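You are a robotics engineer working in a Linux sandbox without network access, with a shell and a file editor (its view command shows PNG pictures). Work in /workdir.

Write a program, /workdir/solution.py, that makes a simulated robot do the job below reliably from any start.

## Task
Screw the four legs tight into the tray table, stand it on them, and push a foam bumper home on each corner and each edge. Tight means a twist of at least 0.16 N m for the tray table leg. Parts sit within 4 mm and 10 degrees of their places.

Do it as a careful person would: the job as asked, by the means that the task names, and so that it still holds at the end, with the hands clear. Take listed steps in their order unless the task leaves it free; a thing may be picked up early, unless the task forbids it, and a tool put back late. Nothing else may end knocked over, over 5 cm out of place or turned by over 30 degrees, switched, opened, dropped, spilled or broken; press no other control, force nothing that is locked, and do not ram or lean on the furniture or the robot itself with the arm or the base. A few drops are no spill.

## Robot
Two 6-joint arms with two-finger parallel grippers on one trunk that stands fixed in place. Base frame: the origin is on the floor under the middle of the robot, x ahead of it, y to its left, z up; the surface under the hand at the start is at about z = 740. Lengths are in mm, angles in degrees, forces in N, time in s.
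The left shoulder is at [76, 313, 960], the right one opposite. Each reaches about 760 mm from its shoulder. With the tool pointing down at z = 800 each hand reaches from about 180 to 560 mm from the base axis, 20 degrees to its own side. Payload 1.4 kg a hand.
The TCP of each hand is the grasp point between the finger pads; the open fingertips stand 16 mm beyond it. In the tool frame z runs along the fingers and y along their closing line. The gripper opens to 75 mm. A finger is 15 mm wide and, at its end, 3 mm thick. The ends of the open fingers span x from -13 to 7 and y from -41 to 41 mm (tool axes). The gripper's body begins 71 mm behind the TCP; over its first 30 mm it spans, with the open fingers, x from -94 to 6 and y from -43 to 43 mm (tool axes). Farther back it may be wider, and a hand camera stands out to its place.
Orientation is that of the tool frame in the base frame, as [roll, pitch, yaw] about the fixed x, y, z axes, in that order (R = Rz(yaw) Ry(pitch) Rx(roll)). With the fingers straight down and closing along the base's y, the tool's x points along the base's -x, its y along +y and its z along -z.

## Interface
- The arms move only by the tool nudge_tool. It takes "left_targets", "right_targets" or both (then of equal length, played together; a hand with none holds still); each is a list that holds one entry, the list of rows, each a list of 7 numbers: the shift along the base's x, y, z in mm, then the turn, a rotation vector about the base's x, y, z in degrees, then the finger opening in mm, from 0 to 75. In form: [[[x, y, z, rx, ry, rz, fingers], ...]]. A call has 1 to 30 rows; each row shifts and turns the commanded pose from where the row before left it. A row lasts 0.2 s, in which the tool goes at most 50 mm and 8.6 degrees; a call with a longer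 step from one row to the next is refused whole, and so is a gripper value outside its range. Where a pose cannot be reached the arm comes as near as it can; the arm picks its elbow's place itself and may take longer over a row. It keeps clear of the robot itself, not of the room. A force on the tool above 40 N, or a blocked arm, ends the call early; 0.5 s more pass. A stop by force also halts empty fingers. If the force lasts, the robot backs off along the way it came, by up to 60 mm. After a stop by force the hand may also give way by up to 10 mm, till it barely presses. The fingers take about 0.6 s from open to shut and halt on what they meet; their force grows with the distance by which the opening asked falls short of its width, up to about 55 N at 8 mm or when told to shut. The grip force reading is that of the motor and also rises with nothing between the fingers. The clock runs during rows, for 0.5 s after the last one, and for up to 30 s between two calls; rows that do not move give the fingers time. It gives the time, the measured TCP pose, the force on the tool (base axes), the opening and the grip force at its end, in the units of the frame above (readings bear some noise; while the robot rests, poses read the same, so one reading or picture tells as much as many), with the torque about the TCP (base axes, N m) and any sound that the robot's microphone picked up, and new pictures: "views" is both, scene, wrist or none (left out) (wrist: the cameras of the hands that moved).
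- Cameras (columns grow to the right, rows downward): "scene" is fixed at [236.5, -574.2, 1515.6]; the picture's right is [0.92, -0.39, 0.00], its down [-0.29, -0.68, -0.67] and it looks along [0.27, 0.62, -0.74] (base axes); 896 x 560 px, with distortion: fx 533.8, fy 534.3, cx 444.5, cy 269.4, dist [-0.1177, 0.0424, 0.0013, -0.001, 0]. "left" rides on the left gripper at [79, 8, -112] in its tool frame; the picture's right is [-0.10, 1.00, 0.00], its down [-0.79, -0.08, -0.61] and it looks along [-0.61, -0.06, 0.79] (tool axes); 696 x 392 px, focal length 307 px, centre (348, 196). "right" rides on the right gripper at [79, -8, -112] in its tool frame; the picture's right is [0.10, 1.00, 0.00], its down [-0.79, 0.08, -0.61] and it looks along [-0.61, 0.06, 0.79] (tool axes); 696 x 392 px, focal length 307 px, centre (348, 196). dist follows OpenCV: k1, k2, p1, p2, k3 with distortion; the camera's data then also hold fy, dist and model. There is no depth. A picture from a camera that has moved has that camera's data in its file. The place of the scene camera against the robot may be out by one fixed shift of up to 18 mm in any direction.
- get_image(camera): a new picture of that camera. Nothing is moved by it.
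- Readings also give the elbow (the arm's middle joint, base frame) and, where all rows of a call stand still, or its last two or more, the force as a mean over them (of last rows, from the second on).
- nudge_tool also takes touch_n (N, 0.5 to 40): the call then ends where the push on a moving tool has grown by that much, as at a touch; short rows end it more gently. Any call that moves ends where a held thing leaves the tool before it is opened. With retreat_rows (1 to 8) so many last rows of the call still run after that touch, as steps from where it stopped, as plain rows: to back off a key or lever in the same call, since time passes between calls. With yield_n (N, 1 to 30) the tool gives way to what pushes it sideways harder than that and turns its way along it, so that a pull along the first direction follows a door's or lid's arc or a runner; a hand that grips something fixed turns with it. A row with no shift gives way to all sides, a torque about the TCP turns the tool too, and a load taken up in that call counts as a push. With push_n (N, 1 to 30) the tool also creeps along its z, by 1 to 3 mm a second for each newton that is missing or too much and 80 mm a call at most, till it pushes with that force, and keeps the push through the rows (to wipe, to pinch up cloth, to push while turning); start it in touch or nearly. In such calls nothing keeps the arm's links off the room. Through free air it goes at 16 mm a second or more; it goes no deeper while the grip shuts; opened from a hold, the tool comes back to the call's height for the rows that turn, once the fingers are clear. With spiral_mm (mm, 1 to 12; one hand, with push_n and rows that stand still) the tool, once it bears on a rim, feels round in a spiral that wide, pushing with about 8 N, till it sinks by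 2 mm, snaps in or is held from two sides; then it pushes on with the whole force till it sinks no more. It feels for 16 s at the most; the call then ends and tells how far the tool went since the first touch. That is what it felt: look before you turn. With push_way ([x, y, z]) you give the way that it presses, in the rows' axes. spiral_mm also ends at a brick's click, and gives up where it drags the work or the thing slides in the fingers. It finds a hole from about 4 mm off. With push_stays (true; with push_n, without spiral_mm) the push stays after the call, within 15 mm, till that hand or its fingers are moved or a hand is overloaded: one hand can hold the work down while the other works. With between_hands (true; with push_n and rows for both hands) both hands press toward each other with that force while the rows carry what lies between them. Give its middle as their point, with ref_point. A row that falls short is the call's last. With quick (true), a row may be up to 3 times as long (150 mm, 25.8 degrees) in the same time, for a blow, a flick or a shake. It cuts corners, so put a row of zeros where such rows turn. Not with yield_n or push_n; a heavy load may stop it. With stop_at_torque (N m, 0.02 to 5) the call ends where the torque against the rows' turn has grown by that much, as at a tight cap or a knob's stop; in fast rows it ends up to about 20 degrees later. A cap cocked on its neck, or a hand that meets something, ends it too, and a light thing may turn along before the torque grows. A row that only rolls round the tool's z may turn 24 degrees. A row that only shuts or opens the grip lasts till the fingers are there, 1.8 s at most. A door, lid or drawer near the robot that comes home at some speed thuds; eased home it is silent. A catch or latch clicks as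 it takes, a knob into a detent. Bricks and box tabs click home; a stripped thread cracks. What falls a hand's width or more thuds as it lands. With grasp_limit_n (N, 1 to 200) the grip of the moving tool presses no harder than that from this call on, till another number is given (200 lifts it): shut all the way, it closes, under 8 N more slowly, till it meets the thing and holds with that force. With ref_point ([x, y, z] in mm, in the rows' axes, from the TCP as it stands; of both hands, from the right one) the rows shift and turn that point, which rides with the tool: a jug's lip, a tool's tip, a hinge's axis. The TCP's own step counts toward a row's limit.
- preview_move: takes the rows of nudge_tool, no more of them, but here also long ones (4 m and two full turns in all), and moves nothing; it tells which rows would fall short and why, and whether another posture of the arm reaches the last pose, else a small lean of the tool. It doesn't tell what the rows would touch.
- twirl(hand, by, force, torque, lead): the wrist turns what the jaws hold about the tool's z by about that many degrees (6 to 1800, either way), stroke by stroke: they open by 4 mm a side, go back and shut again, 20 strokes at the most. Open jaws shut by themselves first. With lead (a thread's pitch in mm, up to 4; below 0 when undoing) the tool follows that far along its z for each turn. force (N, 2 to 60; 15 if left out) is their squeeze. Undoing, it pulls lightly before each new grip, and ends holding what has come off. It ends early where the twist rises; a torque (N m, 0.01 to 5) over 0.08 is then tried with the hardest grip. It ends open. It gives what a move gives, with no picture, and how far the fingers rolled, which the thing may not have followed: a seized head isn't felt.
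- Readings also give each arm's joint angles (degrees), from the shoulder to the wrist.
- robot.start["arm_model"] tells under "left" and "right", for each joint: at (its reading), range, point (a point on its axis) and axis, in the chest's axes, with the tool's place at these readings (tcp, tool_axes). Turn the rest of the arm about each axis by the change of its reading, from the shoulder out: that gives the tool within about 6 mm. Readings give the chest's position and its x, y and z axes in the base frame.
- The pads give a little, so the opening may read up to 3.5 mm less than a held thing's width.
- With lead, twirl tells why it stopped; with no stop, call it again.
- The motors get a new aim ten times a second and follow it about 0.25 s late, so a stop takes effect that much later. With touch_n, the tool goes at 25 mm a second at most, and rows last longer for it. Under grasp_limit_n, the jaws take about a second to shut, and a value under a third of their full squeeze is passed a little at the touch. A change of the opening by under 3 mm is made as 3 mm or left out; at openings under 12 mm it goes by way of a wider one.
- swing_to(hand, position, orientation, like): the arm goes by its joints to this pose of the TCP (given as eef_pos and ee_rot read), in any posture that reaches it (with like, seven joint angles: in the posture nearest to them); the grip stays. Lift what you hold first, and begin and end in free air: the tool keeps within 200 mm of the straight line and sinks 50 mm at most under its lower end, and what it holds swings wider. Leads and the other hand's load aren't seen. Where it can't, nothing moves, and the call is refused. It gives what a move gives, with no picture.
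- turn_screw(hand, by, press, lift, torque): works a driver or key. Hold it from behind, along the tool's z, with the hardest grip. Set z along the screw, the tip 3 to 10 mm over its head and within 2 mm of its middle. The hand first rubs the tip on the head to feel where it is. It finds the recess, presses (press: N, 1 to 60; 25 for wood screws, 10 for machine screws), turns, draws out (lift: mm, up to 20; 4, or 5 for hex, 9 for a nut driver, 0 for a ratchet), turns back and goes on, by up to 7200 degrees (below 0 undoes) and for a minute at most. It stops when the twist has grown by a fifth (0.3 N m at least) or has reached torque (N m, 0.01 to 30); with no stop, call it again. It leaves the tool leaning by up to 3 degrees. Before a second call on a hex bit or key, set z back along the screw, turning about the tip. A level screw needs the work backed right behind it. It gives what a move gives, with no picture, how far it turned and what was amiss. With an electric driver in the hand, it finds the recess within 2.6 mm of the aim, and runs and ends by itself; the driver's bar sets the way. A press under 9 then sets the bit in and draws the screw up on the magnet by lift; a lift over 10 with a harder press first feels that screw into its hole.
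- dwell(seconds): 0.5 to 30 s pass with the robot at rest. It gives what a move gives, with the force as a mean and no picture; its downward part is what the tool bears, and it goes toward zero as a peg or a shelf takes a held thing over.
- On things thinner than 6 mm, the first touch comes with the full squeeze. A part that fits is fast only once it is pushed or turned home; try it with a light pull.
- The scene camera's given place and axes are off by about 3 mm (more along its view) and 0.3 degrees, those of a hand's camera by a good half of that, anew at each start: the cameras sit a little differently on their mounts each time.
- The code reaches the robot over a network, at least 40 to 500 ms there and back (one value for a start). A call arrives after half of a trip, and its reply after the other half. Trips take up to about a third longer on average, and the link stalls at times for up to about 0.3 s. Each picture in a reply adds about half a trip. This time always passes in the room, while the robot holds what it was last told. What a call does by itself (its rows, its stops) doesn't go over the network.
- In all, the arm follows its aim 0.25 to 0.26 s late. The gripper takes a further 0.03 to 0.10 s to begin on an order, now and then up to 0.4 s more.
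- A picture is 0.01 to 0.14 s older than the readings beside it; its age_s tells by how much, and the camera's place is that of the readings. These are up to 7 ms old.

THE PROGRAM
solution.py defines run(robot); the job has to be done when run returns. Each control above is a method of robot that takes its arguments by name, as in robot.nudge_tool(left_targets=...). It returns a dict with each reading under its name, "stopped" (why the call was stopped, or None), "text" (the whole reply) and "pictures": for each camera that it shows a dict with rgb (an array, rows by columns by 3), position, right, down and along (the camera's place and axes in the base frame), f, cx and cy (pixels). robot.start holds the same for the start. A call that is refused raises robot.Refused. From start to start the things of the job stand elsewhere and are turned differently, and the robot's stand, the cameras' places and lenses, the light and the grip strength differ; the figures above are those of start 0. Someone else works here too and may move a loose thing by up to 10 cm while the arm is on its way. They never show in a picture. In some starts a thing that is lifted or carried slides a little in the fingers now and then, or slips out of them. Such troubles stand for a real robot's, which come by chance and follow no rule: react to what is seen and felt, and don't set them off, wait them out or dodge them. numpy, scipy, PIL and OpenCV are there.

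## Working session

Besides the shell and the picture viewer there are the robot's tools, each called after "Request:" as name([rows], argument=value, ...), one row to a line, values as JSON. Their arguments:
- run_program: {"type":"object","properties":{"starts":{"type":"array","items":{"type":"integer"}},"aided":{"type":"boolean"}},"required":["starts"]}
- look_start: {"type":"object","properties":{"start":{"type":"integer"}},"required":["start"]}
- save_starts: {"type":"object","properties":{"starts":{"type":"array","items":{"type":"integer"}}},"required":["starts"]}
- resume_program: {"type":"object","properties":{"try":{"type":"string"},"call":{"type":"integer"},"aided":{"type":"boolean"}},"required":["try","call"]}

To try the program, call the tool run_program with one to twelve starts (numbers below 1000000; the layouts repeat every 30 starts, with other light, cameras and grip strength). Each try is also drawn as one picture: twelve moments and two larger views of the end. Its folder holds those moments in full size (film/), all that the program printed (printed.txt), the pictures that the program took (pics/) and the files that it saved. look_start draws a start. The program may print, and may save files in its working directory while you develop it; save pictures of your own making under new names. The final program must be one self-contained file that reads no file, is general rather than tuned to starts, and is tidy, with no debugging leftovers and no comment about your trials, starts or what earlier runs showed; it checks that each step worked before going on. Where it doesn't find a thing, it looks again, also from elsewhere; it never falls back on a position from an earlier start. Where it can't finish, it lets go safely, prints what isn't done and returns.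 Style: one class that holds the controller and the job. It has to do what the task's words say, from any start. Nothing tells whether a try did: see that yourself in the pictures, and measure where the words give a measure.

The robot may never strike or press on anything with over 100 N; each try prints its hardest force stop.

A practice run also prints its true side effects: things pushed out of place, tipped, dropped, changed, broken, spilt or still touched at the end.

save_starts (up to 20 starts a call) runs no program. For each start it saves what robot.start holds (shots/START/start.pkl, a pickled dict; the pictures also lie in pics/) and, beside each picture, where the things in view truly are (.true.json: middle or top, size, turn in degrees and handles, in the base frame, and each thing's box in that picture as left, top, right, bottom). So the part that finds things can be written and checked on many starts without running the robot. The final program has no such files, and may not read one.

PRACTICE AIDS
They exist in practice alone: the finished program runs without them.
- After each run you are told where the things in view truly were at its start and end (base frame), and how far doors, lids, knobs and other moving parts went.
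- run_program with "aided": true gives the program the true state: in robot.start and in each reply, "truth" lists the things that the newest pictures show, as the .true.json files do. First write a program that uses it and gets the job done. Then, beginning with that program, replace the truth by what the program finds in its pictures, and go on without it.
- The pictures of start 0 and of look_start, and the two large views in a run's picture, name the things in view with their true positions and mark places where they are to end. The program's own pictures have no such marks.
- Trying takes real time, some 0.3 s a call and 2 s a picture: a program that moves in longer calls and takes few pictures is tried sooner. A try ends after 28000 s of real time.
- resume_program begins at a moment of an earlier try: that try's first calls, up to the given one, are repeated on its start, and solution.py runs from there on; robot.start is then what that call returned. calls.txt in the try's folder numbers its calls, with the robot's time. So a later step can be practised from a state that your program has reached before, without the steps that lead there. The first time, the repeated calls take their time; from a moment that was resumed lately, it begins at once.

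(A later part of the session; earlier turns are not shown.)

```bash
cd /workdir; cat src/d_*.py
```

```text
class Assembler:
    """The estimate of the scene, the control of the arms, and the job."""

    def __init__(self, robot):
        self.robot = robot
        self.arms, self.things, self.views, self.done = {}, {}, [], set()
        self.pushes, self.firmness, self.snaps = dict.fromkeys(BUMPERS, 0), dict.fromkeys(BUMPERS, 0), 0
        self.searches, self.least_left = dict.fromkeys(PARTS, 0), np.inf
        self.random = np.random.default_rng(0)
        self.cov = np.diag(np.tile(ERROR_SPREAD, 2) ** 2)
        for i, hand in enumerate(HANDS):
            start, picture = robot.start, robot.start["pictures"][hand]
            grip, camera = read_pose(start, hand), shift(*picture["position"])
            camera[:3, :3] = Rotation.from_matrix(np.transpose(
                [picture["right"], picture["down"], picture["along"]])).as_matrix()
            joints = from_readings(hand, start[hand + "_joint angles"])
            self.arms[hand] = SimpleNamespace(
                errors=ERROR_MEAN.copy(), block=slice(36 * i, 36 * i + 36),
                lens=inverse(grip) @ camera, reference=board_colour(picture["rgb"]),
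                size=picture["rgb"].shape[:2], focal=picture["f"],
                centre=np.array([picture["cx"], picture["cy"]]) - 0.5, joints=joints, lag=np.zeros(6),
                command=joints, aim=joints, load=np.zeros(6), way=np.zeros(6), bias=np.zeros(6),
                friction=IDLE_FRICTION.copy(), lessons=0, rows=0, opening=75.0, width=start[hand + "_grip_width"],
                held=None, placed=None)

    # ------------------------------------------------------------------------------- the estimate

    def joint_error(self, hand, joints, lag):
        errors = self.arms[hand].errors
        return (errors[ZERO] + errors[DRIFT] + errors[SAG] * own_weight(chain(hand, joints))
                + errors[PLAY] * np.clip(lag / (0.8 * FRICTION), -1, 1) - FLEX * lag)

    def footing(self, hand):
        return shift(*BASE[hand]) @ motion(self.arms[hand].errors[FOOT]) @ shift(*-BASE[hand])

    def frames(self, hand, joints, lag=0.0):
        """Where the links truly are at these readings."""
        return self.footing(hand) @ chain(hand, joints + self.joint_error(hand, joints, lag))

    def joints_for(self, hand, poses, lag=0.0):
        """The readings at which the tool truly has these poses."""
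        true = solve(hand, inverse(self.footing(hand)) @ poses)
        return true - self.joint_error(hand, true - self.arms[hand].errors[ZERO], lag)

    def arm_now(self, hand):
        arm = self.arms[hand]
        if arm.placed is None:
            frames = self.frames(hand, arm.joints, arm.lag)
            axes = joint_axes(frames)
            screws = np.c_[np.cross(frames[:6, :3, 3], axes) * RAD, axes].T
            arm.placed = frames, np.hstack([
                screws, screws * own_weight(chain(hand, arm.joints)),
                screws * np.clip(arm.lag / (0.8 * FRICTION), -1, 1), screws,
                adjoint(shift(*BASE[hand])), np.zeros((6, 6))])
        return arm.placed

    def place(self, name):
        """The pose of a hand or a thing in the base frame."""
        if name is None:
            return np.eye(4)
        if name in HANDS:
            return self.arm_now(name)[0][6]
        return self.place(self.things[name].parent) @ self.things[name].pose

    def drawn(self, name):
        """A thing's pose together with the squeeze that foam gets between the fingers."""
        thing = self.things[name]
        if name not in BUMPERS or thing.parent not in HANDS:
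            return self.place(name)
        squeeze = np.clip((self.arms[thing.parent].width + 1) / FOAM_WIDTH, 0.3, 1)
        return self.place(thing.parent) @ np.diag([1, squeeze, 1, 1]) @ thing.pose

    def twist(self, name):
        """How a hand or a thing moves with each number of the filter's state."""
        if name in self.things:
            matrix = self.twist(self.things[name].parent)
            matrix[:, self.things[name].block] += adjoint(self.place(name))
            return matrix
        matrix = np.zeros((6, len(self.cov)))
        if name in HANDS:
            matrix[:, self.arms[name].block] = self.arm_now(name)[1]
        return matrix

    def camera(self, hand):
        arm = self.arms[hand]
        return self.place(hand) @ arm.lens @ motion(arm.errors[MOUNT])

    def set_joints(self, hand, joints, lag):
        """Takes new readings; the further the arm has moved, the less of its drift is known."""
        arm = self.arms[hand]
        kept = np.exp(-np.abs(joints - arm.joints).max() / 30 - 0.02)
        index = np.arange(len(self.cov))[arm.block][DRIFT]
        self.cov[index] *= kept
        self.cov[:, index] *= kept
        self.cov[index, index] += (1 - kept ** 2) * ERROR_SPREAD[DRIFT] ** 2
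        arm.errors[DRIFT] *= kept
        arm.joints, arm.lag, arm.placed = joints, lag, None

    def correct(self, step):
        for arm in self.arms.values():
            arm.errors, arm.placed = arm.errors + step[arm.block], None
        for thing in self.things.values():
            thing.pose = thing.pose @ motion(step[thing.block])

    def observe(self, rows, residuals, spread):
        """A measurement that is linear in the filter's state."""
        noise = np.diag(np.broadcast_to(spread, len(rows)) ** 2)
        gain = self.cov @ rows.T @ np.linalg.inv(rows @ self.cov @ rows.T + noise)
        self.cov = self.cov - gain @ rows @ self.cov
        self.correct(gain @ residuals)

    def snapshot(self):
        return (self.cov.copy(), {hand: arm.errors.copy() for hand, arm in self.arms.items()},
                {name: SimpleNamespace(**vars(thing)) for name, thing in self.things.items()})

    def restore(self, snapshot):
        self.cov = snapshot[0].copy()
        for hand, arm in self.arms.items():
            arm.errors, arm.placed = snapshot[1][hand].copy(), None
        self.things = {name: SimpleNamespace(**vars(thing)) for name, thing in snapshot[2].items()}

    def put(self, name, pose, spread):
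        """Takes a thing to be at this pose, whatever was believed before."""
        if name not in self.things:
            size = len(self.cov)
            self.cov = np.pad(self.cov, (0, 6))
            self.things[name] = SimpleNamespace(kind=name.rstrip(" 1234"), block=slice(size, size + 6), is_clear=True)
        thing = self.things[name]
        thing.pose, thing.parent, thing.seat, thing.lost = pose, None, None, False
        self.cov[thing.block] = self.cov[:, thing.block] = 0
        self.loosen(name, spread)

    def lose(self, name):
        """Gives up the place of a thing; under the desk, its stand-in is in nobody's way."""
        spot = self.place(name)[:2, 3] if name in self.things else self.place("board")[:2, 3]
        self.put(name, shift(*spot, DESK - 150), np.ones(6))
        self.things[name].lost = True
        self.done.discard(name)

    def loosen(self, name, spread, frame=None):
        """Allows for a thing having moved: along and about the axes of a frame or of the base."""
        pose, index = self.place(name), self.things[name].block
        mixing = adjoint(inverse(pose) @ (shift(*pose[:3, 3]) if frame is None else frame)) * spread
        self.cov[index, index] += mixing @ mixing.T

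    def attach(self, name, parent):
        """From now on the thing moves with this hand or thing, or stays where it is."""
        thing, pose = self.things[name], self.place(name)
        change = np.eye(len(self.cov))
        change[thing.block] += adjoint(inverse(pose)) @ (self.twist(thing.parent) - self.twist(parent))
        self.cov = change @ self.cov @ change.T
        thing.pose, thing.parent = inverse(self.place(parent)) @ pose, parent

    def constrain(self, name, parent, frame, twist, spread):
        """The thing lies by this twist, in the frame's axes, from where it is believed to be."""
        known = np.isfinite(spread)
        rows = adjoint(inverse(frame)) @ (self.twist(name) - self.twist(parent))
        self.observe(rows[known], np.asarray(twist)[known], np.asarray(spread)[known])

    def ground(self, points, but=None):
        """The height of the desk, the board or the flat tray under each point."""
        local = carry(inverse(self.place("board")), points)
        level = np.where((np.abs(local[..., :2]) < BOARD_HALF).all(-1), BOARD_TOP, DESK)
        if "tray" in self.things and but != "tray" and abs(self.place("tray")[2, 2]) > 0.99:
            local, top = carry(inverse(self.place("tray")), points), self.place("tray")[2, 3] + TRAY_HALF[2]
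            level = np.where((np.abs(local[..., :2]) < TRAY_HALF[:2] - 2).all(-1)
                             & (points[..., 2] > top - 8), top, level)
        return level

    def lowest(self, name):
        """The point of a thing, with what is fixed to it, that is nearest to the ground; its height."""
        points = np.concatenate([carry(self.place(part), SHAPES[self.things[part].kind].samples[:, 0])
                                 for part in [name] + self.riders(name)])
        heights = points[:, 2] - self.ground(points, name)
        return points[np.argmin(heights)], heights.min()

    def touches_ground(self, name, spread=0.4):
        point, height = self.lowest(name)
        if abs(height) < 12:
            self.constrain(name, None, shift(*point), -height * np.r_[Z, 0, 0, 0],
                           [np.inf, np.inf, spread, np.inf, np.inf, np.inf])

    def stands_upright(self, name):
        """The thing rests on the ground with its z axis upward or downward."""
        pose = self.place(name)
        self.constrain(name, None, shift(*pose[:3, 3]),
                       np.r_[0, 0, 0, aligning(pose[:3, 2] * np.sign(pose[2, 2]), Z)],
                       [np.inf, np.inf, np.inf, 0.15, 0.15, np.inf])
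        self.touches_ground(name, 0.25)

    # ------------------------------------------------------------------------------------ seeing

    def view_of(self, hand, picture):
        arm = self.arms[hand]
        rgb = picture["rgb"].astype(np.float32)
        colours = classify(rgb, arm.reference)
        colours[gripper_mask(hand, arm.width, colours.shape)] = HIDDEN
        shades = np.dstack([rgb[..., 0] - rgb[..., 1], rgb[..., 2] - rgb[..., 1], 0.35 * rgb[..., 1]])
        return SimpleNamespace(hand=hand, joints=arm.joints, lag=arm.lag, colours=colours,
                               shades=shades, light=rgb[..., 1].copy(), focal=arm.focal, centre=arm.centre,
                               spheres=self.spheres_now(OTHER[hand]))

    def cast(self, view, pixels):
        """What each pixel should show: the thing's name, the colour and the depth."""
        camera = self.camera(view.hand)
        directions = rays(view, camera, pixels)
        depths = np.full(len(pixels), np.inf)
        names, colours = np.full(len(pixels), "", object), np.full(len(pixels), PLAIN)
        for name, thing in self.things.items():
            eye = inverse(self.drawn(name)) @ camera
            local = rays(view, eye, pixels)
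            for piece in SHAPES[thing.kind].pieces:
                if piece.planes is not None and self.is_known(name):
                    depth = entry_depth(piece, eye[:3, 3], local)
                    nearer = depth < depths
                    depths[nearer], names[nearer], colours[nearer] = depth[nearer], name, piece.colour
        offsets = view.spheres[:, :3] - camera[:3, 3]
        along = unit(directions) @ offsets.T
        covered = ((length(offsets) ** 2 - along ** 2 < (view.spheres[:, 3] + 6) ** 2) & (along > 0)
                   & (along < (depths * length(directions))[:, None])).any(1)
        names[covered], colours[covered] = "", HIDDEN
        return names, colours, depths

    def outlines(self, view, names):
        """The parts of the things' outlines that nothing hides and that stand out in colour."""
        camera = self.camera(view.hand)
        whole = {name: silhouette(view, camera, SHAPES[self.things[name].kind], self.drawn(name))
                 for name in names}
        probes = [project(view, camera, carry(self.drawn(name), points))[:, None]
                  + normals[:, None] * np.array([[-1.5], [1.5], [4.0]])
                  for name, (points, normals, _, _) in whole.items()]
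        if not probes:
            return {}
        shown, colours, _ = (found.reshape(-1, 3) for found in
                             self.cast(view, np.concatenate(probes).reshape(-1, 2)))
        outlines, first = {}, 0
        for name, parts in whole.items():
            rows, colour = slice(first, first + len(parts[0])), parts[2]
            first = rows.stop
            keep = ((shown[rows, 0] == name) & (colours[rows, 0] == colour)
                    & BORDERS[colour[:, None], colours[rows, 1:]].all(1))
            if keep.sum() > 2:
                outlines[name] = [part[keep] for part in (*parts, colours[rows, 1])]
        if "tray" in outlines:
            # A side of the slab that lies in shade doesn't look like wood, which then ends at the nearer edge.
            points, beyond, eye = outlines["tray"][0], outlines["tray"][4], inverse(self.place("tray")) @ camera
            shaded = (np.isin(colours_at(view, project(view, eye, points * [1, 1, 0])), (PLAIN, DARK))
                      & (points[:, 2] * eye[2, 3] < 0) & (beyond == BLUE))
            points[shaded, 2] = 4.5 * np.sign(eye[2, 3])
        return outlines

    def fit(self, view, names):
        """Updates the filter with these things' outlines; tells how well each was borne out."""
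        arm, total, widest = self.arms[view.hand], np.zeros(len(self.cov)), np.inf
        for share in (1, 0.6, 0.35, 0.2, 0.1, 0, 0):
            if share and widest < 3.5:
                continue
            if widest > 5:
                outlines = self.outlines(view, names)
            camera, camera_twist = self.camera(view.hand), self.twist(view.hand)
            camera_twist[:, arm.block][:, MOUNT] = adjoint(camera)
            information, pull = np.zeros_like(self.cov), np.zeros_like(total)
            support, widest = {}, 0
            for name, (points, normals, colours, spans, beyond) in outlines.items():
                world = carry(self.drawn(name), points)
                pixels, depth = project(view, camera, world), (world - camera[:3, 3]) @ camera[:3, 2]
                slope = np.c_[view.focal * normals, -((pixels - view.centre) * normals).sum(1)]
                slope = slope @ camera[:3, :3].T / np.maximum(depth, 10)[:, None]
                rows = np.c_[slope, np.cross(world, slope) * RAD]
                relative = self.twist(name) - camera_twist
                spread = np.sqrt(np.abs((rows @ (relative @ self.cov @ relative.T) * rows).sum(1)))
                reach = 2.6 + share * np.minimum(2.5 * spread, 36)
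                distance, found = find_edges(view, pixels, normals, colours, beyond, reach)
                weights = (found * spans / (1 + spans.sum() / 400) / 12
                           / (0.12 + ((reach - 2.6) / 3) ** 2) / (1 + (3.5 * distance / reach) ** 2))
                weights *= 0.03 if name == "leaflet" and len(names) > 1 else 1
                information += relative.T @ (rows.T * weights @ rows) @ relative
                pull += relative.T @ (rows.T @ (weights * distance))
                support[name] = agreement(normals, spans, found & (np.abs(distance) < 1.6))
                widest = max(widest, reach.max())
            system = np.eye(len(total)) + self.cov @ information
            step = np.linalg.solve(system, self.cov @ (pull + information @ total)) - total
            self.correct(step)
            total += step
        self.cov = np.linalg.solve(system, self.cov)
        self.cov = (self.cov + self.cov.T) / 2
        return support

    def revisit(self, views, names):
        """Fits things in earlier views."""
        now = {hand: (arm.joints, arm.lag) for hand, arm in self.arms.items()}
        supports = []
        for view in views:
            self.set_joints(view.hand, view.joints, view.lag)
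            supports.append(self.fit(view, names))
        for hand in HANDS:
            self.set_joints(hand, *now[hand])
        return supports

    def unexplained(self, view):
        """The view with what known things account for blanked, its camera, and their depths."""
        arm, (rows, columns) = self.arms[view.hand], view.colours.shape
        now = arm.joints, arm.lag
        arm.joints, arm.lag, arm.placed = view.joints, view.lag, None
        pixels = np.stack(grid(np.arange(1.5, rows, 4), np.arange(1.5, columns, 4))[::-1], -1)
        names, expected, depths = (found.reshape(-1, columns // 4) for found in self.cast(view, pixels))
        camera = self.camera(view.hand)
        (arm.joints, arm.lag), arm.placed = now, None

        def covering(mask):
            return ndimage.binary_dilation(mask).repeat(4, 0).repeat(4, 1)[:rows, :columns]

        colours = view.colours.copy()
        if self.is_known("tray") and self.is_known("leaflet"):
            colours[(colours == WOOD) & ~covering((names == "tray") | (names == "leaflet"))] = LEG_WOOD
        for colour in (FOAM, LEG_WOOD, DARK):
            colours[covering(expected == colour) & (colours == colour)] = HIDDEN
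        if not self.is_known("leaflet"):
            colours[covering(names == "tray")] = PLAIN
        colours[covering(expected == HIDDEN)] = HIDDEN
        colours[covering(names == "leaflet") & (colours == FOAM)] = PLAIN
        depths = np.where(names == "board", 9999, np.minimum(depths, 9999)).astype(np.float32)
        return SimpleNamespace(colours=colours, depths=depths, camera=camera, light=view.light,
                               focal=view.focal, centre=view.centre)

    def is_known(self, name):
        thing = self.things.get(name)
        return bool(thing) and not thing.lost and (thing.parent != "tray" or self.is_known("tray"))

    def levels(self):
        """The heights on which a loose thing may lie."""
        if self.is_known("tray"):
            return [BOARD_TOP, self.place("tray")[2, 3] + TRAY_HALF[2]]
        return [BOARD_TOP]

    def search(self, name, views):
        """Looks for a thing among what the views show and no known thing accounts for."""
        kind, parts = SHAPES[name.rstrip(" 1234")], [name] + self.riders(name)
        if name in self.things:
            self.things[name].lost = True
        blanked = [self.unexplained(view) for view in views]
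        yaws = {"board": [0], "leaflet": [-30, -15, 0, 15, 30]}.get(name, np.arange(0, 360, 15))
        if len(parts) > 1:
            yaws = heading(self.place(name)[:3, 0]) + np.arange(-60, 61, 15)
        starts = []
        for level in self.levels():
            for rest in kind.rests[:1] if name == "tray" and len(parts) < 5 else kind.rests:
                height = level + rest[2, 3]
                spots = seeds(blanked, kind, height)
                if level > BOARD_TOP:
                    local = carry(inverse(self.place("tray")), spots)
                    spots = spots[(np.abs(local[:, :2]) < TRAY_HALF[:2]).all(1)]
                turns = spin(2, [0] if name.startswith("leg") and abs(rest[2, 2]) > 0.9 else yaws)
                starts.append((shift(*spots.T)[:, None] @ turns @ shift(0, 0, -rest[2, 3]) @ rest)
                              .reshape(-1, 4, 4))
        spread = np.array([min(kind.spacing / 2, 10)] * 2 + [0, 0, 0, 2 if name == "board" else 6])
        if kind.spacing < 20:
            spread[2:5] = (2.5, 4, 4) if name.startswith("leg") else (1, 1, 1)
        starts = np.concatenate(starts)
        if not len(starts):
            return False
        before, best, most = self.snapshot(), None, -np.inf
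        for pose, score in zip(*best_matches(blanked, kind, starts, spread, self.random)):
            if score < (0.4 if kind.spacing < 30 else 0.1):
                continue
            pose, is_clear = slot_turned_right(blanked, pose, kind.solids[0].half[0]) if name in EDGES else (pose, True)
            self.put(name, pose, spread + [1, 1, 0.4, 0.15, 0.15, 0] if name != "board" else (15, 20, 0, 0, 0, 2))
            self.things[name].is_clear = is_clear
            if name.startswith("leg") and abs(pose[2, 2]) > 0.9:
                self.stands_upright(name)
            elif name.startswith("leg"):
                self.loosen(name, (0, 0, 8, 0, 0, 0), pose)
            nearest = [views[i] for i in np.argsort([-match([view], kind, pose)[0] for view in blanked])]
            self.revisit(nearest[:3], parts)
            if name in PARTS:
                self.touches_ground(name)
            supports = [found for support in self.revisit(nearest, parts) for found in support.values()]
            evidence = sum(found.pixels * (found.share + found.worst - 0.8) for found in supports)
            self.note(name, score, evidence, supports)
            if evidence > most:
                best, most = self.snapshot(), evidence
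            self.restore(before)
        if most > 40:
            self.restore(best)
        return most > 40

    def note(self, *a):
        pass

    def absorb(self, view):
        """Brings the estimate up to date with a new view, allowing for things that have moved."""
        self.views = [earlier for earlier in self.views[-9:] if earlier is not view] + [view]
        names = [name for name in self.things if self.is_known(name)]
        before = self.snapshot()
        support = self.fit(view, names)
        doubtful = [name for name, found in support.items()
                    if name != "board" and name not in self.done and found.pixels > 40
                    and (found.share < 0.15 if name == "leaflet" else found.worst < 0.45)]
        doubtful += ["tray"] * self.is_refuted("tray", support)
        failed = []
        for _ in range(2 if doubtful else 0):
            self.restore(before)
            for name in set(doubtful) - set(failed):
                free = self.things[name].seat is None
                self.loosen(name, (7, 7, 2, 2, 2, 5) if free else (2, 2, 2, 1, 1, 1))
            second = self.fit(view, [name for name in names if name not in failed])
            support.update(second)
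            if failed:
                break
            failed = [name for name in doubtful if name not in second or second[name].worst < 0.55]
            if not failed:
                break
        for name in set(doubtful) - set(failed):
            if name in PARTS and self.things[name].parent is None:
                self.touches_ground(name)
        for name in failed:
            is_free = self.things[name].parent is None and all(arm.held != name for arm in self.arms.values())
            self.things[name].lost = is_free and self.is_refuted(name, support)
        return support

    def is_refuted(self, name, support):
        """Whether a view speaks against a thing, with the bumpers on it, being where it is believed."""
        found = [support[part] for part in [name] + self.riders(name)
                 if part in support and (part == name or part in BUMPERS)]
        pixels = sum(part.pixels for part in found)
        least, share = (250, 0.4) if name == "tray" else (80, 0.5)
        return bool(pixels > least and sum(part.pixels * part.share for part in found) < share * pixels)
```

```bash
cd /workdir; cat src/e_*.py
```

```text
    # ------------------------------------------------------------------------------------ moving

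    def read(self, reply):
        self.snaps += "snap" in reply["text"]
        for hand, arm in self.arms.items():
            joints, finer = from_readings(hand, reply[hand + "_joint angles"]), solve(hand, read_pose(reply, hand))
            joints = finer if np.abs(finer - joints).max() < 0.4 else joints
            arm.width = reply[hand + "_grip_width"]
            if np.abs(joints - arm.joints).max() + np.abs(arm.command - joints - arm.lag).max() > 0.02:
                self.set_joints(hand, joints, arm.command - joints)

    def take_over(self, hand):
        """Commands the arm to where it is: a stop, or many rows, leave its command unknown."""
        arm = self.arms[hand]
        arm.command = arm.aim = np.clip(arm.joints, LOWEST, HIGHEST)
        arm.load, arm.way, arm.lag, arm.placed = np.zeros(6), np.zeros(6), np.zeros(6), None
        arm.rows = 0
        pose = tool(hand, arm.command)
        angles = Rotation.from_matrix(pose[:3, :3]).as_euler("xyz", degrees=True)
        try:
            self.read(self.robot.swing_to(hand=hand, position=pose[:3, 3].tolist(),
                                          orientation=angles.tolist(),
                                          like=to_readings(hand, arm.command)))
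        except self.robot.Refused:
            pass

    def friction(self, hand, joints):
        """How far each joint's command has to lead for it to move."""
        return self.arms[hand].friction + LOADED_FRICTION * np.abs(own_weight(chain(hand, joints)))

    def rows_for(self, tracks, hold, stretch=1):
        """Turns tracks of aims and loads into rows that make up for friction and the slow wrist."""
        commands = {}
        for hand, track in tracks.items():
            arm = self.arms[hand]
            track = np.concatenate([track, track[-1:].repeat(hold, 0)])
            steps = np.diff(track, axis=0)[:, :6]
            lead = np.concatenate([(steps[:-1] + steps[1:]) / 2, np.zeros((1, 6))]) * LEAD_ROWS
            commands[hand] = [arm.command]
            for point, step, ahead, friction in zip(track[1:], steps, lead, self.friction(hand, track[1:, :6])):
                arm.way = np.where(np.abs(step) > 0.01, np.sign(step), arm.way)
                commands[hand].append(np.clip(
                    point[:6] + point[6:] + ahead + arm.bias + arm.way * friction, LOWEST, HIGHEST))
            arm.rows += len(steps)
            arm.aim, arm.load, arm.command = track[-1, :6], track[-1, 6:], commands[hand][-1]
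        for _ in range(6):
            poses = {hand: tool(hand, np.array(joints)) for hand, joints in commands.items()}
            rows = {hand: difference(pose[1:], pose[:-1]) for hand, pose in poses.items()}
            too_long = np.any([(length(row[:, :3]) > 49 * stretch) | (length(row[:, 3:]) > 8.5 * stretch)
                               for row in rows.values()], 0)
            if not too_long.any():
                break
            for joints in commands.values():
                for i in np.flatnonzero(too_long)[::-1]:
                    joints.insert(i + 1, (joints[i] + joints[i + 1]) / 2)
        return {hand: np.c_[row, np.full(len(row), self.arms[hand].opening)] for hand, row in rows.items()}

    def send(self, rows, **options):
        """Plays rows; after a stop, takes the arms over where they are.  Tells why it stopped."""
        count = len(next(iter(rows.values())))
        for first in range(0, count, 30):
            targets = {hand + "_targets": [row[first:first + 30].tolist()] for hand, row in rows.items()}
            self.reply = self.robot.nudge_tool(**targets, **options)
            self.read(self.reply)
            if self.reply["stopped"]:
                reply = self.reply
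                for hand in rows:
                    self.take_over(hand)
                return reply["stopped"]
        return None

    def drive(self, paths, pace=1.0, hold=1, loads=None, fingers=(None, None), at_once=False,
              least=1e-3, may_stop=False, **options):
        """Moves arms together through joint angles.

        Loads are command offsets that make forces; fingers are openings for before and after;
        least is the least number of rows for each step.  At once means in one call: an arm that
        ends a call under a heavy load counts as blocked.
        """
        points = {}
        for hand, path in paths.items():
            arm, path = self.arms[hand], np.reshape(path, (-1, 6))
            load = np.broadcast_to(0 if loads is None else loads[hand], path.shape)
            start = np.r_[arm.joints if loads is None else arm.aim, arm.load]
            points[hand] = np.vstack([start, np.c_[path, load]])
            arm.opening = arm.opening if fingers[0] is None else float(fingers[0])
        rows_needed = least
        for hand, track in points.items():
            poses = tool(hand, track[:, :6] + track[:, 6:])
            steps = difference(poses[1:], poses[:-1])
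            rows_needed = np.maximum(rows_needed, np.max(
                [length(steps[:, :3]) / 38, length(steps[:, 3:]) / 6.5,
                 np.abs(np.diff(track, axis=0)).max(1) / 7], 0) / pace)
        clock = np.r_[0, np.cumsum(rows_needed)]
        if at_once:
            clock *= min(1, 22.9 / clock[-1])
        parts, is_quick = int(np.ceil(clock[-1] / 23)), bool(pace > 1.1)
        before = {hand: self.arms[hand].joints for hand in paths}
        for part in range(parts):
            count = int(np.ceil(clock[-1] / parts * 1.1 + min(clock[-1], 1.5) - 0.3)) or 1
            speeds = np.minimum(np.minimum(np.arange(count) + 1, count - np.arange(count)), 2.5)
            times = (part + np.r_[0, np.cumsum(speeds)] / speeds.sum()) * clock[-1] / parts
            tracks = {hand: np.transpose([np.interp(times, clock, column) for column in track.T])
                      for hand, track in points.items()}
            rows = self.rows_for(tracks, hold if part == parts - 1 else 0, 3 if is_quick else 1)
            for hand in paths:
                if part == 0 and fingers[0] is not None:
                    rows[hand] = np.vstack([self.finger_row(hand, fingers[0]), rows[hand]])
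                if part == parts - 1 and fingers[1] is not None:
                    rows[hand] = np.vstack([rows[hand], self.finger_row(hand, fingers[1])])
            stopped = self.send(rows, **options, **({"quick": True} if is_quick else {}))
            if stopped and may_stop:
                return
            if stopped:
                raise RuntimeError(f"a move was stopped: {stopped}")
        if loads is None and hold >= 2 and fingers[1] is None:
            for hand in paths:
                self.learn_friction(hand, before[hand])

    def learn_friction(self, hand, before):
        arm = self.arms[hand]
        miss = (arm.aim - arm.joints) * (np.abs(arm.aim - before) > 1)
        if np.abs(miss).max() < 1.6:
            arm.lessons += 1
            miss *= max(1 / (arm.lessons + 5), 0.05)
            arm.bias = np.clip(arm.bias + miss, -0.8, 0.8)
            arm.friction = np.clip(arm.friction + miss * arm.way, 0.4 * IDLE_FRICTION, 2 * IDLE_FRICTION)

    def settle(self, hand, pose, tolerances, tries=3):
        """Corrects the tool till it is within these tolerances of a pose; gives the share that it misses by."""
        arm = self.arms[hand]
        for attempt in range(tries + 1):
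            miss = np.abs(difference(pose, self.place(hand)) / tolerances).max()
            if miss < 1 or attempt == tries:
                return miss
            step = self.joints_for(hand, pose, arm.lag) - arm.joints
            worth_it = np.abs(step) > np.array([0.2, 0.1, 0.1, 0.3, 0.3, 0.5])
            start = np.where(worth_it, arm.joints, arm.aim)
            trim = np.where(step * arm.way > 0, arm.load + arm.aim - start, arm.load * ~worth_it)
            self.send(self.rows_for({hand: np.c_[[start, start + worth_it * step], [trim, trim]]}, 2))

    def glide(self, hand, poses, pace=0.4, hold=2, **options):
        """Moves the tool straight to a pose, or through several."""
        if poses.ndim == 2:
            poses = straight(self.place(hand), poses, 4)
        self.drive({hand: self.joint_path(hand, poses)}, pace, hold, **options)

    def joint_path(self, hand, poses, loads=0.0):
        """The readings along a way, with the backlash that each joint's direction brings."""
        arm = self.arms[hand]
        steps = np.diff(self.joints_for(hand, np.concatenate([[self.place(hand)], poses])), axis=0)
        ways = np.where(np.abs(steps) > 0.02, np.sign(steps), arm.way)
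        return self.joints_for(hand, poses, ways * FRICTION + loads)

    def exert(self, moves, pace=0.4, hold=1, **options):
        """Moves tools together; moves gives each hand's poses, and the forces and moments to exert there."""
        paths, loads = {}, {}
        for hand, (poses, forces, *moments) in moves.items():
            frames = chain(hand, self.joints_for(hand, poses))
            twisting = sum((joint_axes(frames) * moment[..., None, :]).sum(-1) for moment in moments)
            loads[hand] = (torques(frames, frames[:, 6, :3, 3], forces) + twisting) / STIFFNESS
            paths[hand] = self.joint_path(hand, poses, loads[hand])
        self.drive(paths, pace, hold, loads, **options)

    def relax(self, *hands):
        """Takes the strain out of arms that press on something."""
        for hand in hands:
            self.arms[hand].way = np.zeros(6)
        self.drive({hand: self.arms[hand].joints for hand in hands})

    def finger_row(self, hand, opening):
        self.arms[hand].opening = float(opening)
        return np.array([[0] * 6 + [opening]], float)

    def grip(self, hand, opening, **options):
        """Sets the fingers and gives the width that they come to."""
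        self.send({hand: self.finger_row(hand, opening)}, **options)
        return self.arms[hand].width

    def pictures(self, *hands):
        self.send({hand: self.finger_row(hand, self.arms[hand].opening) for hand in hands}, views="wrist")
        return [self.view_of(hand, self.reply["pictures"][hand]) for hand in hands]

    def look(self, hand):
        """Takes a picture and tells how well it bears out each thing."""
        return self.absorb(self.pictures(hand)[0])

    # ---------------------------------------------------------------------------------- planning

    def riders(self, name):
        """All things that move with this hand or thing."""
        return [rider for child, thing in self.things.items() if thing.parent == name
                for rider in [child] + self.riders(child)]

    def spheres_of(self, names, frame=None):
        """The spheres that cover these things, in the frame of a hand, a thing or the base."""
        return np.concatenate([np.zeros((0, 4))] + [
            placed_spheres(inverse(self.place(frame)) @ self.place(name),
                           SHAPES[self.things[name].kind].spheres) for name in names])

    def spheres_now(self, hand):
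        return arm_spheres(self.arm_now(hand)[0], self.arms[hand].width)

    def gap_from(self, names, spheres):
        """The least distance of each set of spheres from these things."""
        flat, gaps = spheres.reshape(-1, 4), [np.full(spheres.shape[:-1], 99.0)]
        low, high = (flat[:, :3] - flat[:, 3:]).min(0), (flat[:, :3] + flat[:, 3:]).max(0)
        for name in names:
            pose = self.place(name)
            for part in SHAPES[self.things[name].kind].solids:
                middle = (pose @ part.frame)[:3, 3]
                if length(middle - np.clip(middle, low, high)) < length(part.half) + 40:
                    gaps.append(gap_to(part, pose, spheres))
        return np.min(gaps, (0, -1))

    def clearance(self, spheres, ignore=(), floor=True):
        """The least distance of each set of spheres from the things, the desk and the robot's stand."""
        gaps = [gap_to(part, np.eye(4), spheres) for part in ROBOT_SOLIDS]
        if floor:
            board = np.abs(spheres[..., :2] - self.place("board")[:2, 3])
            level = np.where((board < BOARD_HALF + 3 + spheres[..., 3:]).all(-1), BOARD_TOP, DESK)
            gaps.append(spheres[..., 2] - spheres[..., 3] - level)
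        if self.things["tray"].lost:
            top = self.spheres_of(self.table_parts())[:, 2].max() + 15
            gaps.append(gap_to(solid((-280, 280), (-280, 280), (0, top), True),
                               shift(*self.place("tray")[:2, 3], 0), spheres))
        names = [name for name in self.things if name not in ignore]
        return np.minimum(np.min(gaps, (0, -1)), self.gap_from(names, spheres))

    def spheres_at(self, hand, joints, opening):
        spheres = arm_spheres(self.frames(hand, joints), opening)
        spheres[..., 3] += np.clip(spheres[..., 3] - 6, 0, 4)
        return spheres

    def arm_clearance(self, hand, joints, opening, ignore=(), other=True):
        """The clearance of an arm at these readings; what it holds isn't counted."""
        spheres = self.spheres_at(hand, joints, opening)
        gaps = self.clearance(spheres, list(ignore) + self.riders(hand))
        if other:
            gaps = np.minimum(gaps, between(spheres[..., ::2, :], self.spheres_now(OTHER[hand])[::2]) - 25)
        return gaps

    def way_clearance(self, hand, joints):
        """The clearance of an arm and of what it holds, at each of these readings."""
        arm, riders = self.arms[hand], self.riders(hand)
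        gaps = self.arm_clearance(hand, joints, max(arm.width, arm.opening))
        if riders:
            spheres = placed_spheres(self.frames(hand, joints)[..., 6, :, :], self.spheres_of(riders, hand))
            gaps = np.minimum(gaps, self.clearance(spheres, riders))
            gaps = np.minimum(gaps, between(spheres, self.spheres_now(OTHER[hand])[::2]) - 15)
        return gaps

    def route(self, hand, goal):
        """A path of joint angles to the goal that keeps clear of everything, or None."""
        start = self.arms[hand].joints
        ends = np.array([start, goal])
        end_gaps, poses = self.way_clearance(hand, ends), self.frames(hand, ends)[:, 6]

        def raised(end, height, back=0):
            shares = np.array([1, 0.75, 0.5])
            options = self.joints_for(hand, shift(0, 0, height * shares) @ poses[end] @ shift(0, 0, -back * shares))
            fine = slack(options) > -25
            return np.clip(options[np.argmax(fine)], LOWEST + 2, HIGHEST - 2) if fine.any() else ends[end]

        detours = [[]] + [[raised(0, first), raised(1, second)] for first, second in
                          ((40, 40), (100, 40), (40, 100), (100, 100), (170, 170))]
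        for count in range(120):
            lifts = self.random.uniform(-20, (140, 70), (2, 2)).clip(0)
            middle = (start + goal) / 2 + self.random.normal([0, -20, -10, 0, 0, 0], [15, 15, 15, 15, 15, 30])
            detours.append([raised(0, *lifts[0]), *[np.clip(middle, LOWEST + 5, HIGHEST - 5)] * (count % 2),
                            raised(1, *lifts[1])])
        best, least = None, -8
        for detour in detours:
            path = subdivided(np.array([start, *detour, goal]), 2.5)
            run = np.r_[0, np.cumsum(length(np.diff(tool(hand, path)[:, :3, 3], axis=0)))]
            needed = np.minimum(22, np.minimum(end_gaps[0] - 2 + run / 6, end_gaps[1] - 2 + (run[-1] - run) / 6))
            spare = (self.way_clearance(hand, path) - needed).min()
            if spare > least:
                best, least = path[1:], spare
            if spare >= 0:
                break
        return best

    def travel(self, hand, goal, hold=1):
        """Takes an arm to these joint angles, moving the other one out of the way if need be."""
        other = OTHER[hand]
        may_move = not self.arms[other].held
        if self.arms[hand].rows > 150:
            self.take_over(hand)
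        if may_move and between(self.spheres_at(hand, goal, 50), self.spheres_now(other)) < 90:
            self.park(other)
        path = self.route(hand, goal)
        if path is None and may_move:
            self.park(other)
            path = self.route(hand, goal)
        if path is None:
            raise RuntimeError(f"the {hand} arm has no free way")
        self.drive({hand: path}, 1.0 if self.arms[hand].held else 1.4, hold)

    def is_parked(self, hand):
        return np.abs(self.arms[hand].joints - PARKED * MIRROR[hand]).max() < 6

    def park(self, hand):
        if not self.is_parked(hand):
            path = self.route(hand, PARKED * MIRROR[hand])
            if path is None:
                raise RuntimeError(f"the {hand} arm has no free way back")
            self.drive({hand: path}, 1.4, hold=0)

    def rate(self, hand, poses):
        """The joint angles for sequences of poses, and how awkward each is: infinite if out of reach."""
        rough = solve(hand, inverse(self.footing(hand)) @ poses) - self.arms[hand].errors[ZERO]
        room = slack(rough).min(-1)
        cost = (np.maximum(9 - room, 0) ** 2 / 20 + (np.abs(rough[..., 4]).max(-1) / 70) ** 4
                + (np.abs(rough[..., 5]).max(-1) / 130) ** 2)
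        return rough, np.where(room > 2.5, cost, np.inf)

    def feasible(self, hand, poses, costs, opening, ignore=(), margin=2.5, enough=40, carried=None):
        """The costs of sequences of poses, with awkwardness and closeness added; the cheapest only.

        Carried gives things that move along, and their motion at each pose of the sequence.
        """
        costs, checked = costs + self.rate(hand, poses)[1], np.full(len(poses), np.inf)
        order = np.argsort(costs)[:min(3000, np.isfinite(costs).sum())]
        batch = max(20, 500 // poses.shape[1])
        for first in range(0, len(order), batch):
            chosen = order[first:first + batch]
            spheres = self.spheres_at(hand, self.joints_for(hand, poses[chosen]), opening)
            gaps = self.clearance(spheres, [*ignore, *self.riders(hand), *(carried[0] if carried else ())])
            if carried:
                gaps = np.minimum(gaps, self.gap_from(carried[0], placed_spheres(inverse(carried[1]), spheres)))
            gaps = gaps.min(-1)
            checked[chosen] = np.where(gaps > margin, costs[chosen] + 4 / np.maximum(gaps, 1), np.inf)
            if np.isfinite(checked).sum() >= enough:
                break
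        return checked

    # ----------------------------------------------------------------------------------- finding

    def survey(self):
        """Looks over the desk from several sides, finds all things and calibrates the arms."""
        for hand in HANDS:
            self.take_over(hand)
            self.arms[hand].opening = 0.0
        views = []
        for joints in SURVEY:
            self.drive({hand: joints * MIRROR[hand] for hand in HANDS}, hold=2)
            views += self.pictures(*HANDS)
        if not self.search("board", views):
            raise RuntimeError("the work board was not found")
        for name in PARTS[:1] + ["leaflet"] + PARTS[1:]:
            if not self.search(name, views):
                self.lose(name)
        self.revisit(views, [name for name in self.things if self.is_known(name)])
        self.views = views
```

```bash
cd /workdir; cat src/f_*.py src/j_*.py src/z_*.py
```

```text
    def in_sight(self, hand, cameras, points, opening):
        """Which points the hand's camera has in its picture, beside the fingers, from each of these poses."""
        mask = gripper_mask(hand, opening, self.arms[hand].size)
        mask[:12] = mask[:, :20] = mask[:, -20:] = True
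        return sample(mask.astype(np.uint8), project(self.arms[hand], cameras, points), smooth=False, border=1) == 0

    def viewpoint(self, hand, points, ignore, away=170, facing=None, unlike=None):
        """Joint angles from which the hand's camera sees these points well, and their cost."""
        arm, middle, count = self.arms[hand], points.mean(0), 5000
        spots = middle + self.random.uniform((-260, -260, 30), (200, 260, 280), (count, 3))
        yaw, lean, side, roll = self.random.uniform((-25, -5, -30, -110), (25, 60, 30, 110), (count, 4)).T
        poses = shift(*spots.T) @ pointing_down(heading(spots - BASE[hand]) + yaw, lean, side) @ spin(2, roll)
        joints, costs = self.rate(hand, poses[:, None])
        joints, costs, cameras = (part[np.isfinite(costs)] for part in (joints[:, 0], costs, poses @ arm.lens))
        shown = self.in_sight(hand, cameras, points, arm.opening)
        eyes = cameras[:, :3, 3]
        costs = costs / 4 + np.abs(length(eyes - middle) - away) / 60 + np.abs(joints - arm.joints).max(1) / 60
        if facing is not None:
            costs += 8 * np.maximum(0.72 - unit(eyes - middle) @ facing, 0)
        if unlike is not None:
            costs += 8 * np.maximum(unit(eyes - middle) @ unit(unlike - middle) - 0.75, 0)
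        best = np.argsort(costs - 12 * shown.mean(1))[:80]
        if not len(best):
            return None, np.inf
        spheres = self.spheres_of([name for name in self.things if name not in ignore])
        sight = points - eyes[best, None]
        offsets = spheres[:, :3] - eyes[best, None]
        along = np.clip(unit(sight) @ np.swapaxes(offsets, 1, 2), 0, length(sight)[..., None] - 8)
        misses = length(offsets[:, None] - along[..., None] * unit(sight)[:, :, None]) - spheres[:, 3] + 3
        costs = costs[best] + 12 * (1 - (shown[best] & (misses.min(2) > 0)).mean(1))
        costs[self.arm_clearance(hand, joints[best], arm.opening, other=False) < 28] = np.inf
        return joints[best[np.argmin(costs)]], costs.min()

    def look_at(self, points, ignore, hands=HANDS, **wishes):
        """Looks at some points with whichever free hand sees them best."""
        options = {hand: self.viewpoint(hand, points, ignore, **wishes)
                   for hand in hands if not self.arms[hand].held}
        hand = min(options, key=lambda hand: options[hand][1])
        if not np.isfinite(options[hand][1]):
            raise RuntimeError("no place to look from")
        self.travel(hand, options[hand][0], hold=2)
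        return self.look(hand)

    def inspect(self, name, **wishes):
        """Looks at a thing; tells whether it is where it was believed to be."""
        points = carry(self.place(name), SHAPES[self.things[name].kind].probes[:14])
        return self.is_seen(name, self.look_at(points, [name] + self.riders(name), **wishes))

    def is_seen(self, name, support):
        return name in support and support[name].share > 0.62 and support[name].worst > 0.45

    def find(self, name):
        """Looks for a thing that isn't where it was: near its last place, then all over the desk."""
        last, views = self.place(name)[:3, 3] * [1, 1, 0] + BOARD_TOP * Z, self.views[-1:]
        if name != "tray":
            self.lose(name)
        self.things[name].lost = True
        board = self.place("board")[:3, 3]
        spots = [last, last] + sorted((board + [x, y, 0] for x in (-80, 150) for y in (330, 0, -330)),
                                      key=lambda spot: length(spot - last))
        for spot in spots:
            eye = self.camera(views[-1].hand)[:3, 3] if views else None
            self.look_at(spot + block((-110, 0, 110), (-110, 0, 110), [15]), [name], away=300, unlike=eye)
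            views.append(self.views[-1])
            if len(views) > 1 and self.search(name, views) and self.inspect(name):
                return
        self.things[name].lost = True
        raise RuntimeError(f"the {name} was not found")

    def check_slot(self, name):
        """Looks at an edge bumper from both sides, to tell its slot from its back."""
        across = unit(np.cross(self.place(name)[:3, 0], Z))
        for side in (1, -1):
            self.inspect(name, facing=unit(side * across + 0.8 * Z))
        self.search(name, self.views[-2:])
        self.things[name].is_clear = True

    def confirm(self, name, **wishes):
        """Makes sure of where a thing is."""
        if self.things[name].lost or not self.inspect(name, **wishes) and not self.inspect(name):
            self.find(name)

    # ---------------------------------------------------------------------------------- handling

    def resting_places(self, name, rests, room):
        """Poses in which a thing could be put down on the board or the tray, with room round it."""
        kind, board = SHAPES[self.things[name].kind], self.place("board")
        spots = carry(board, block(np.arange(-150, 151, 25), np.arange(-400, 401, 25), [50]))
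        spots[:, 2] = self.ground(spots)
        poses = (shift(*spots.T)[:, None] @ rests).reshape(-1, 4, 4)
        spheres = placed_spheres(poses, kind.spheres[::2])
        rim = (spheres[:, :, None, :3] + 26 * block((-1, 1), (-1, 1), [0])).reshape(len(poses), -1, 3)
        is_level = np.abs(self.ground(rim * [1, 1, 0] + 999 * Z) - spots[:, 2:].repeat(len(rests), 0)) < 1
        studs = np.c_[carry(self.place("tray"), STUDS), np.full(4, 8)]
        gaps = np.minimum(self.clearance(spheres, [name, "tray"], floor=False), between(spheres, studs))
        return poses[is_level.all(1) & (gaps > room)]

    def off_the_ground(self, name, grasps, opening):
        """How far each grasp has to be drawn back for the hand to stay off the ground."""
        poses = self.place(name) @ grasps
        spheres = placed_spheres(poses, hand_spheres(opening))
        lowest = (spheres[..., 2] - spheres[..., 3] - self.ground(spheres[..., :3])).min(-1)
        return np.maximum(2.6 - lowest, 0) / np.maximum(-poses[:, 2, 2], 0.05)

    def plan_move(self, name, hands, grasps, costs, opening, targets, target_costs):
        """The best hand, grasp and target for moving a thing, or None."""
        best, least = None, np.inf
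        for hand in hands if len(targets) else ():
            variety = self.random.uniform(0, 8, len(grasps))
            picks = self.feasible(hand, (self.place(name) @ grasps)[:, None] @ WITHDRAWING, costs + variety,
                                  opening, [name], margin=1.5, enough=250) - variety
            fine = np.flatnonzero(np.isfinite(picks))
            if not len(fine):
                continue
            grasp, target = self.random.choice(fine, 30000), self.random.integers(len(targets), size=30000)
            poses = targets[target] @ grasps[grasp]
            poses = np.concatenate([poses[:, None] @ WITHDRAWING, shift(0, 0, 30) @ poses[:, None]], 1)
            totals = self.feasible(hand, poses, picks[grasp] + target_costs[target], opening, [name], 1.5)
            i = np.argmin(totals)
            if totals[i] < least:
                least = totals[i]
                best = SimpleNamespace(hand=hand, grasp=grasps[grasp[i]], target=targets[target[i]], cost=least)
        return best

    def reach(self, hand, name, grasp, opening, back=WITHDRAWING[1]):
        """Brings the open fingers round a thing; the grasp is given in the thing's frame."""
        self.arms[hand].opening = opening
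        before = self.place(name) @ grasp
        self.travel(hand, self.joints_for(hand, before @ back), hold=2)
        support = self.look(hand)
        if name in support and support[name].share < 0.45 and self.things[name].seat is None:
            self.things[name].lost = True
        if not self.is_known(name) or not self.is_known("tray"):
            raise RuntimeError(f"the {name} or the tray is not where it was")
        pose = self.place(name) @ grasp
        miss = difference(pose, before)
        if length(miss[:3]) > 9 or length(miss[3:]) > 10:
            raise RuntimeError(f"the {name} has moved")
        self.glide(hand, straight(pose @ back, pose, 4), 0.5)

    def clasp(self, hand, name, width, squeeze=200):
        """Shuts the fingers on a thing that is this wide."""
        give = 18 if name in BUMPERS else 5
        if not -give < self.grip(hand, 0, grasp_limit_n=squeeze) - width < 3:
            self.release(hand, width + 20)
            self.loosen(name, (6, 6, 1, 2, 2, 6))
            raise RuntimeError(f"the {hand} hand missed the {name}")
        self.arms[hand].held = name

    def pick_up(self, hand, name, grasp, opening, width, squeeze=200):
        """Grips a thing and lifts it."""
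        self.reach(hand, name, grasp, opening)
        self.clasp(hand, name, width, squeeze)
        self.things[name].origin = self.place(name)
        self.attach(name, hand)
        self.loosen(name, (0.7, 3, 0.7, 4, 1, 4), self.place(hand))
        self.constrain(name, hand, self.place(hand), difference(np.eye(4), self.things[name].pose @ grasp),
                       [np.inf, 0.3, np.inf, 0.3, np.inf, 0.3])
        self.glide(hand, shift(0, 0, 35) @ self.place(hand), 0.5)

    def holding(self, hand, pose):
        """The pose of the tool that gives the thing in it this pose."""
        return pose @ inverse(self.things[self.arms[hand].held].pose)

    def check_hold(self, hand):
        """Looks at what the hand holds, which may have slid in the fingers."""
        name = self.arms[hand].held
        self.loosen(name, (0.5, 0.1, 0.5, 0.1, 0.7, 0.1), self.place(hand))
        self.look(hand)
        if self.arms[hand].width < 3:
            raise RuntimeError(f"the {name} slipped out of the fingers")
        if not self.is_known("tray"):
            raise RuntimeError("the tray is not where it was")

    def set_down(self, hand, target, opening):
        """Puts down what the hand holds."""
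        name = self.arms[hand].held
        self.travel(hand, self.joints_for(hand, self.holding(hand, shift(0, 0, 25) @ target)), hold=2)
        if name in LEGS:
            self.check_hold(hand)
        self.glide(hand, self.holding(hand, shift(0, 0, np.array([12, 5, 0, -2.5])) @ target), 0.3)
        self.attach(name, None)
        self.loosen(name, (1.5, 1.5, 2, 3, 3, 3))
        self.release(hand, opening)
        if abs(target[2, 2]) > 0.99:
            self.stands_upright(name)
        else:
            self.touches_ground(name)

    def release(self, hand, opening, back=WITHDRAWING[1]):
        """Opens the fingers and draws them back."""
        self.arms[hand].held = None
        self.glide(hand, self.place(hand) @ back, 0.7, hold=0, fingers=(opening, None))


    # ------------------------------------------------------------------------------------ the job

    def next_step(self):
        """Does the next thing that the state of the table calls for."""
        for name in PARTS:
            if self.things[name].lost and (name == "tray" or self.searches[name] < 3):
                self.searches[name] += 1
                self.find(name)
                self.searches[name] = 0
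                return None
        for name in EDGES:
            if self.is_known(name) and not self.things[name].is_clear:
                return self.check_slot(name)
        if not self.done.issuperset(LEGS):
            return self.next_leg_step()
        if self.tilt() < 50:
            plan = self.plan_tipping()
            return self.tip_onto_edge(plan) if plan else self.shift_tray()
        if self.tilt() < 150:
            plan = self.plan_standing()
            if plan is None:
                raise RuntimeError("the table can't be taken onto its feet")
            return self.tip_onto_feet(plan)
        return self.next_bumper_step()

    def let_go(self):
        """After a mishap, puts back what the hands carry and draws them away."""
        if self.things["tray"].parent:
            try:
                self.carry_table(shift(0, 0, [-self.lowest("tray")[1]]), [0])
            finally:
                self.attach("tray", None)
                self.loosen("tray", (10, 10, 5, 8, 8, 5))
        for hand in sorted(HANDS, key=lambda hand: bool(self.riders(hand))):
            arm, carried = self.arms[hand], self.riders(hand)
            self.take_over(hand)
            if carried and arm.width > 3:
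                self.glide(hand, shift(0, 0, 15) @ self.place(hand), may_stop=True)
                self.put_back(hand)
            elif carried:
                self.lose(carried[0])
                arm.held = None
            elif arm.held or self.way_clearance(hand, arm.joints) < 15:
                self.release(hand, min(arm.width + 20, 75) if arm.width > 3 else 0)

    def put_back(self, hand):
        """Puts what the hand carries where it was taken from, or failing that lets it go."""
        name = self.arms[hand].held
        try:
            self.set_down(hand, self.things[name].origin, FOAM_OPENING)
        except RuntimeError:
            self.lose(name)
            self.release(hand, LEG_OPENING)

    def left_to_do(self):
        missing = [f"the {name} isn't screwed tight" for name in LEGS if name not in self.done]
        missing += ["the table doesn't stand on its legs"] * int("tray" not in self.things or self.tilt() < 170)
        return missing + [f"the {name} isn't pushed home" for name in BUMPERS if name not in self.done]

    def attempt(self, action):
        """Runs an action and tells whether it went without a mishap."""
        try:
            action()
            return True
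        except (RuntimeError, self.robot.Refused) as mishap:
            print(f"{action.__name__}: {mishap}")
            return False

    def run(self):
        """Works step by step till all is done, or till too many steps have brought nothing."""
        patience = PATIENCE if self.attempt(self.survey) else 0
        while patience > 0 and self.left_to_do():
            before = len(self.left_to_do())
            patience -= 1
            if not self.attempt(self.next_step):
                patience -= 2
                self.attempt(self.let_go) or self.attempt(self.let_go)
            if len(self.left_to_do()) < min(before, self.least_left):
                patience, self.least_left = PATIENCE, len(self.left_to_do())
        if "tray" in self.things:
            self.attempt(self.let_go)
            self.attempt(self.withdraw)
        print("Not done: " + "; ".join(self.left_to_do()) if self.left_to_do() else "The table is assembled.")

    def withdraw(self):
        for hand in HANDS:
            self.park(hand)


def run(robot):
    Assembler(robot).run()
```

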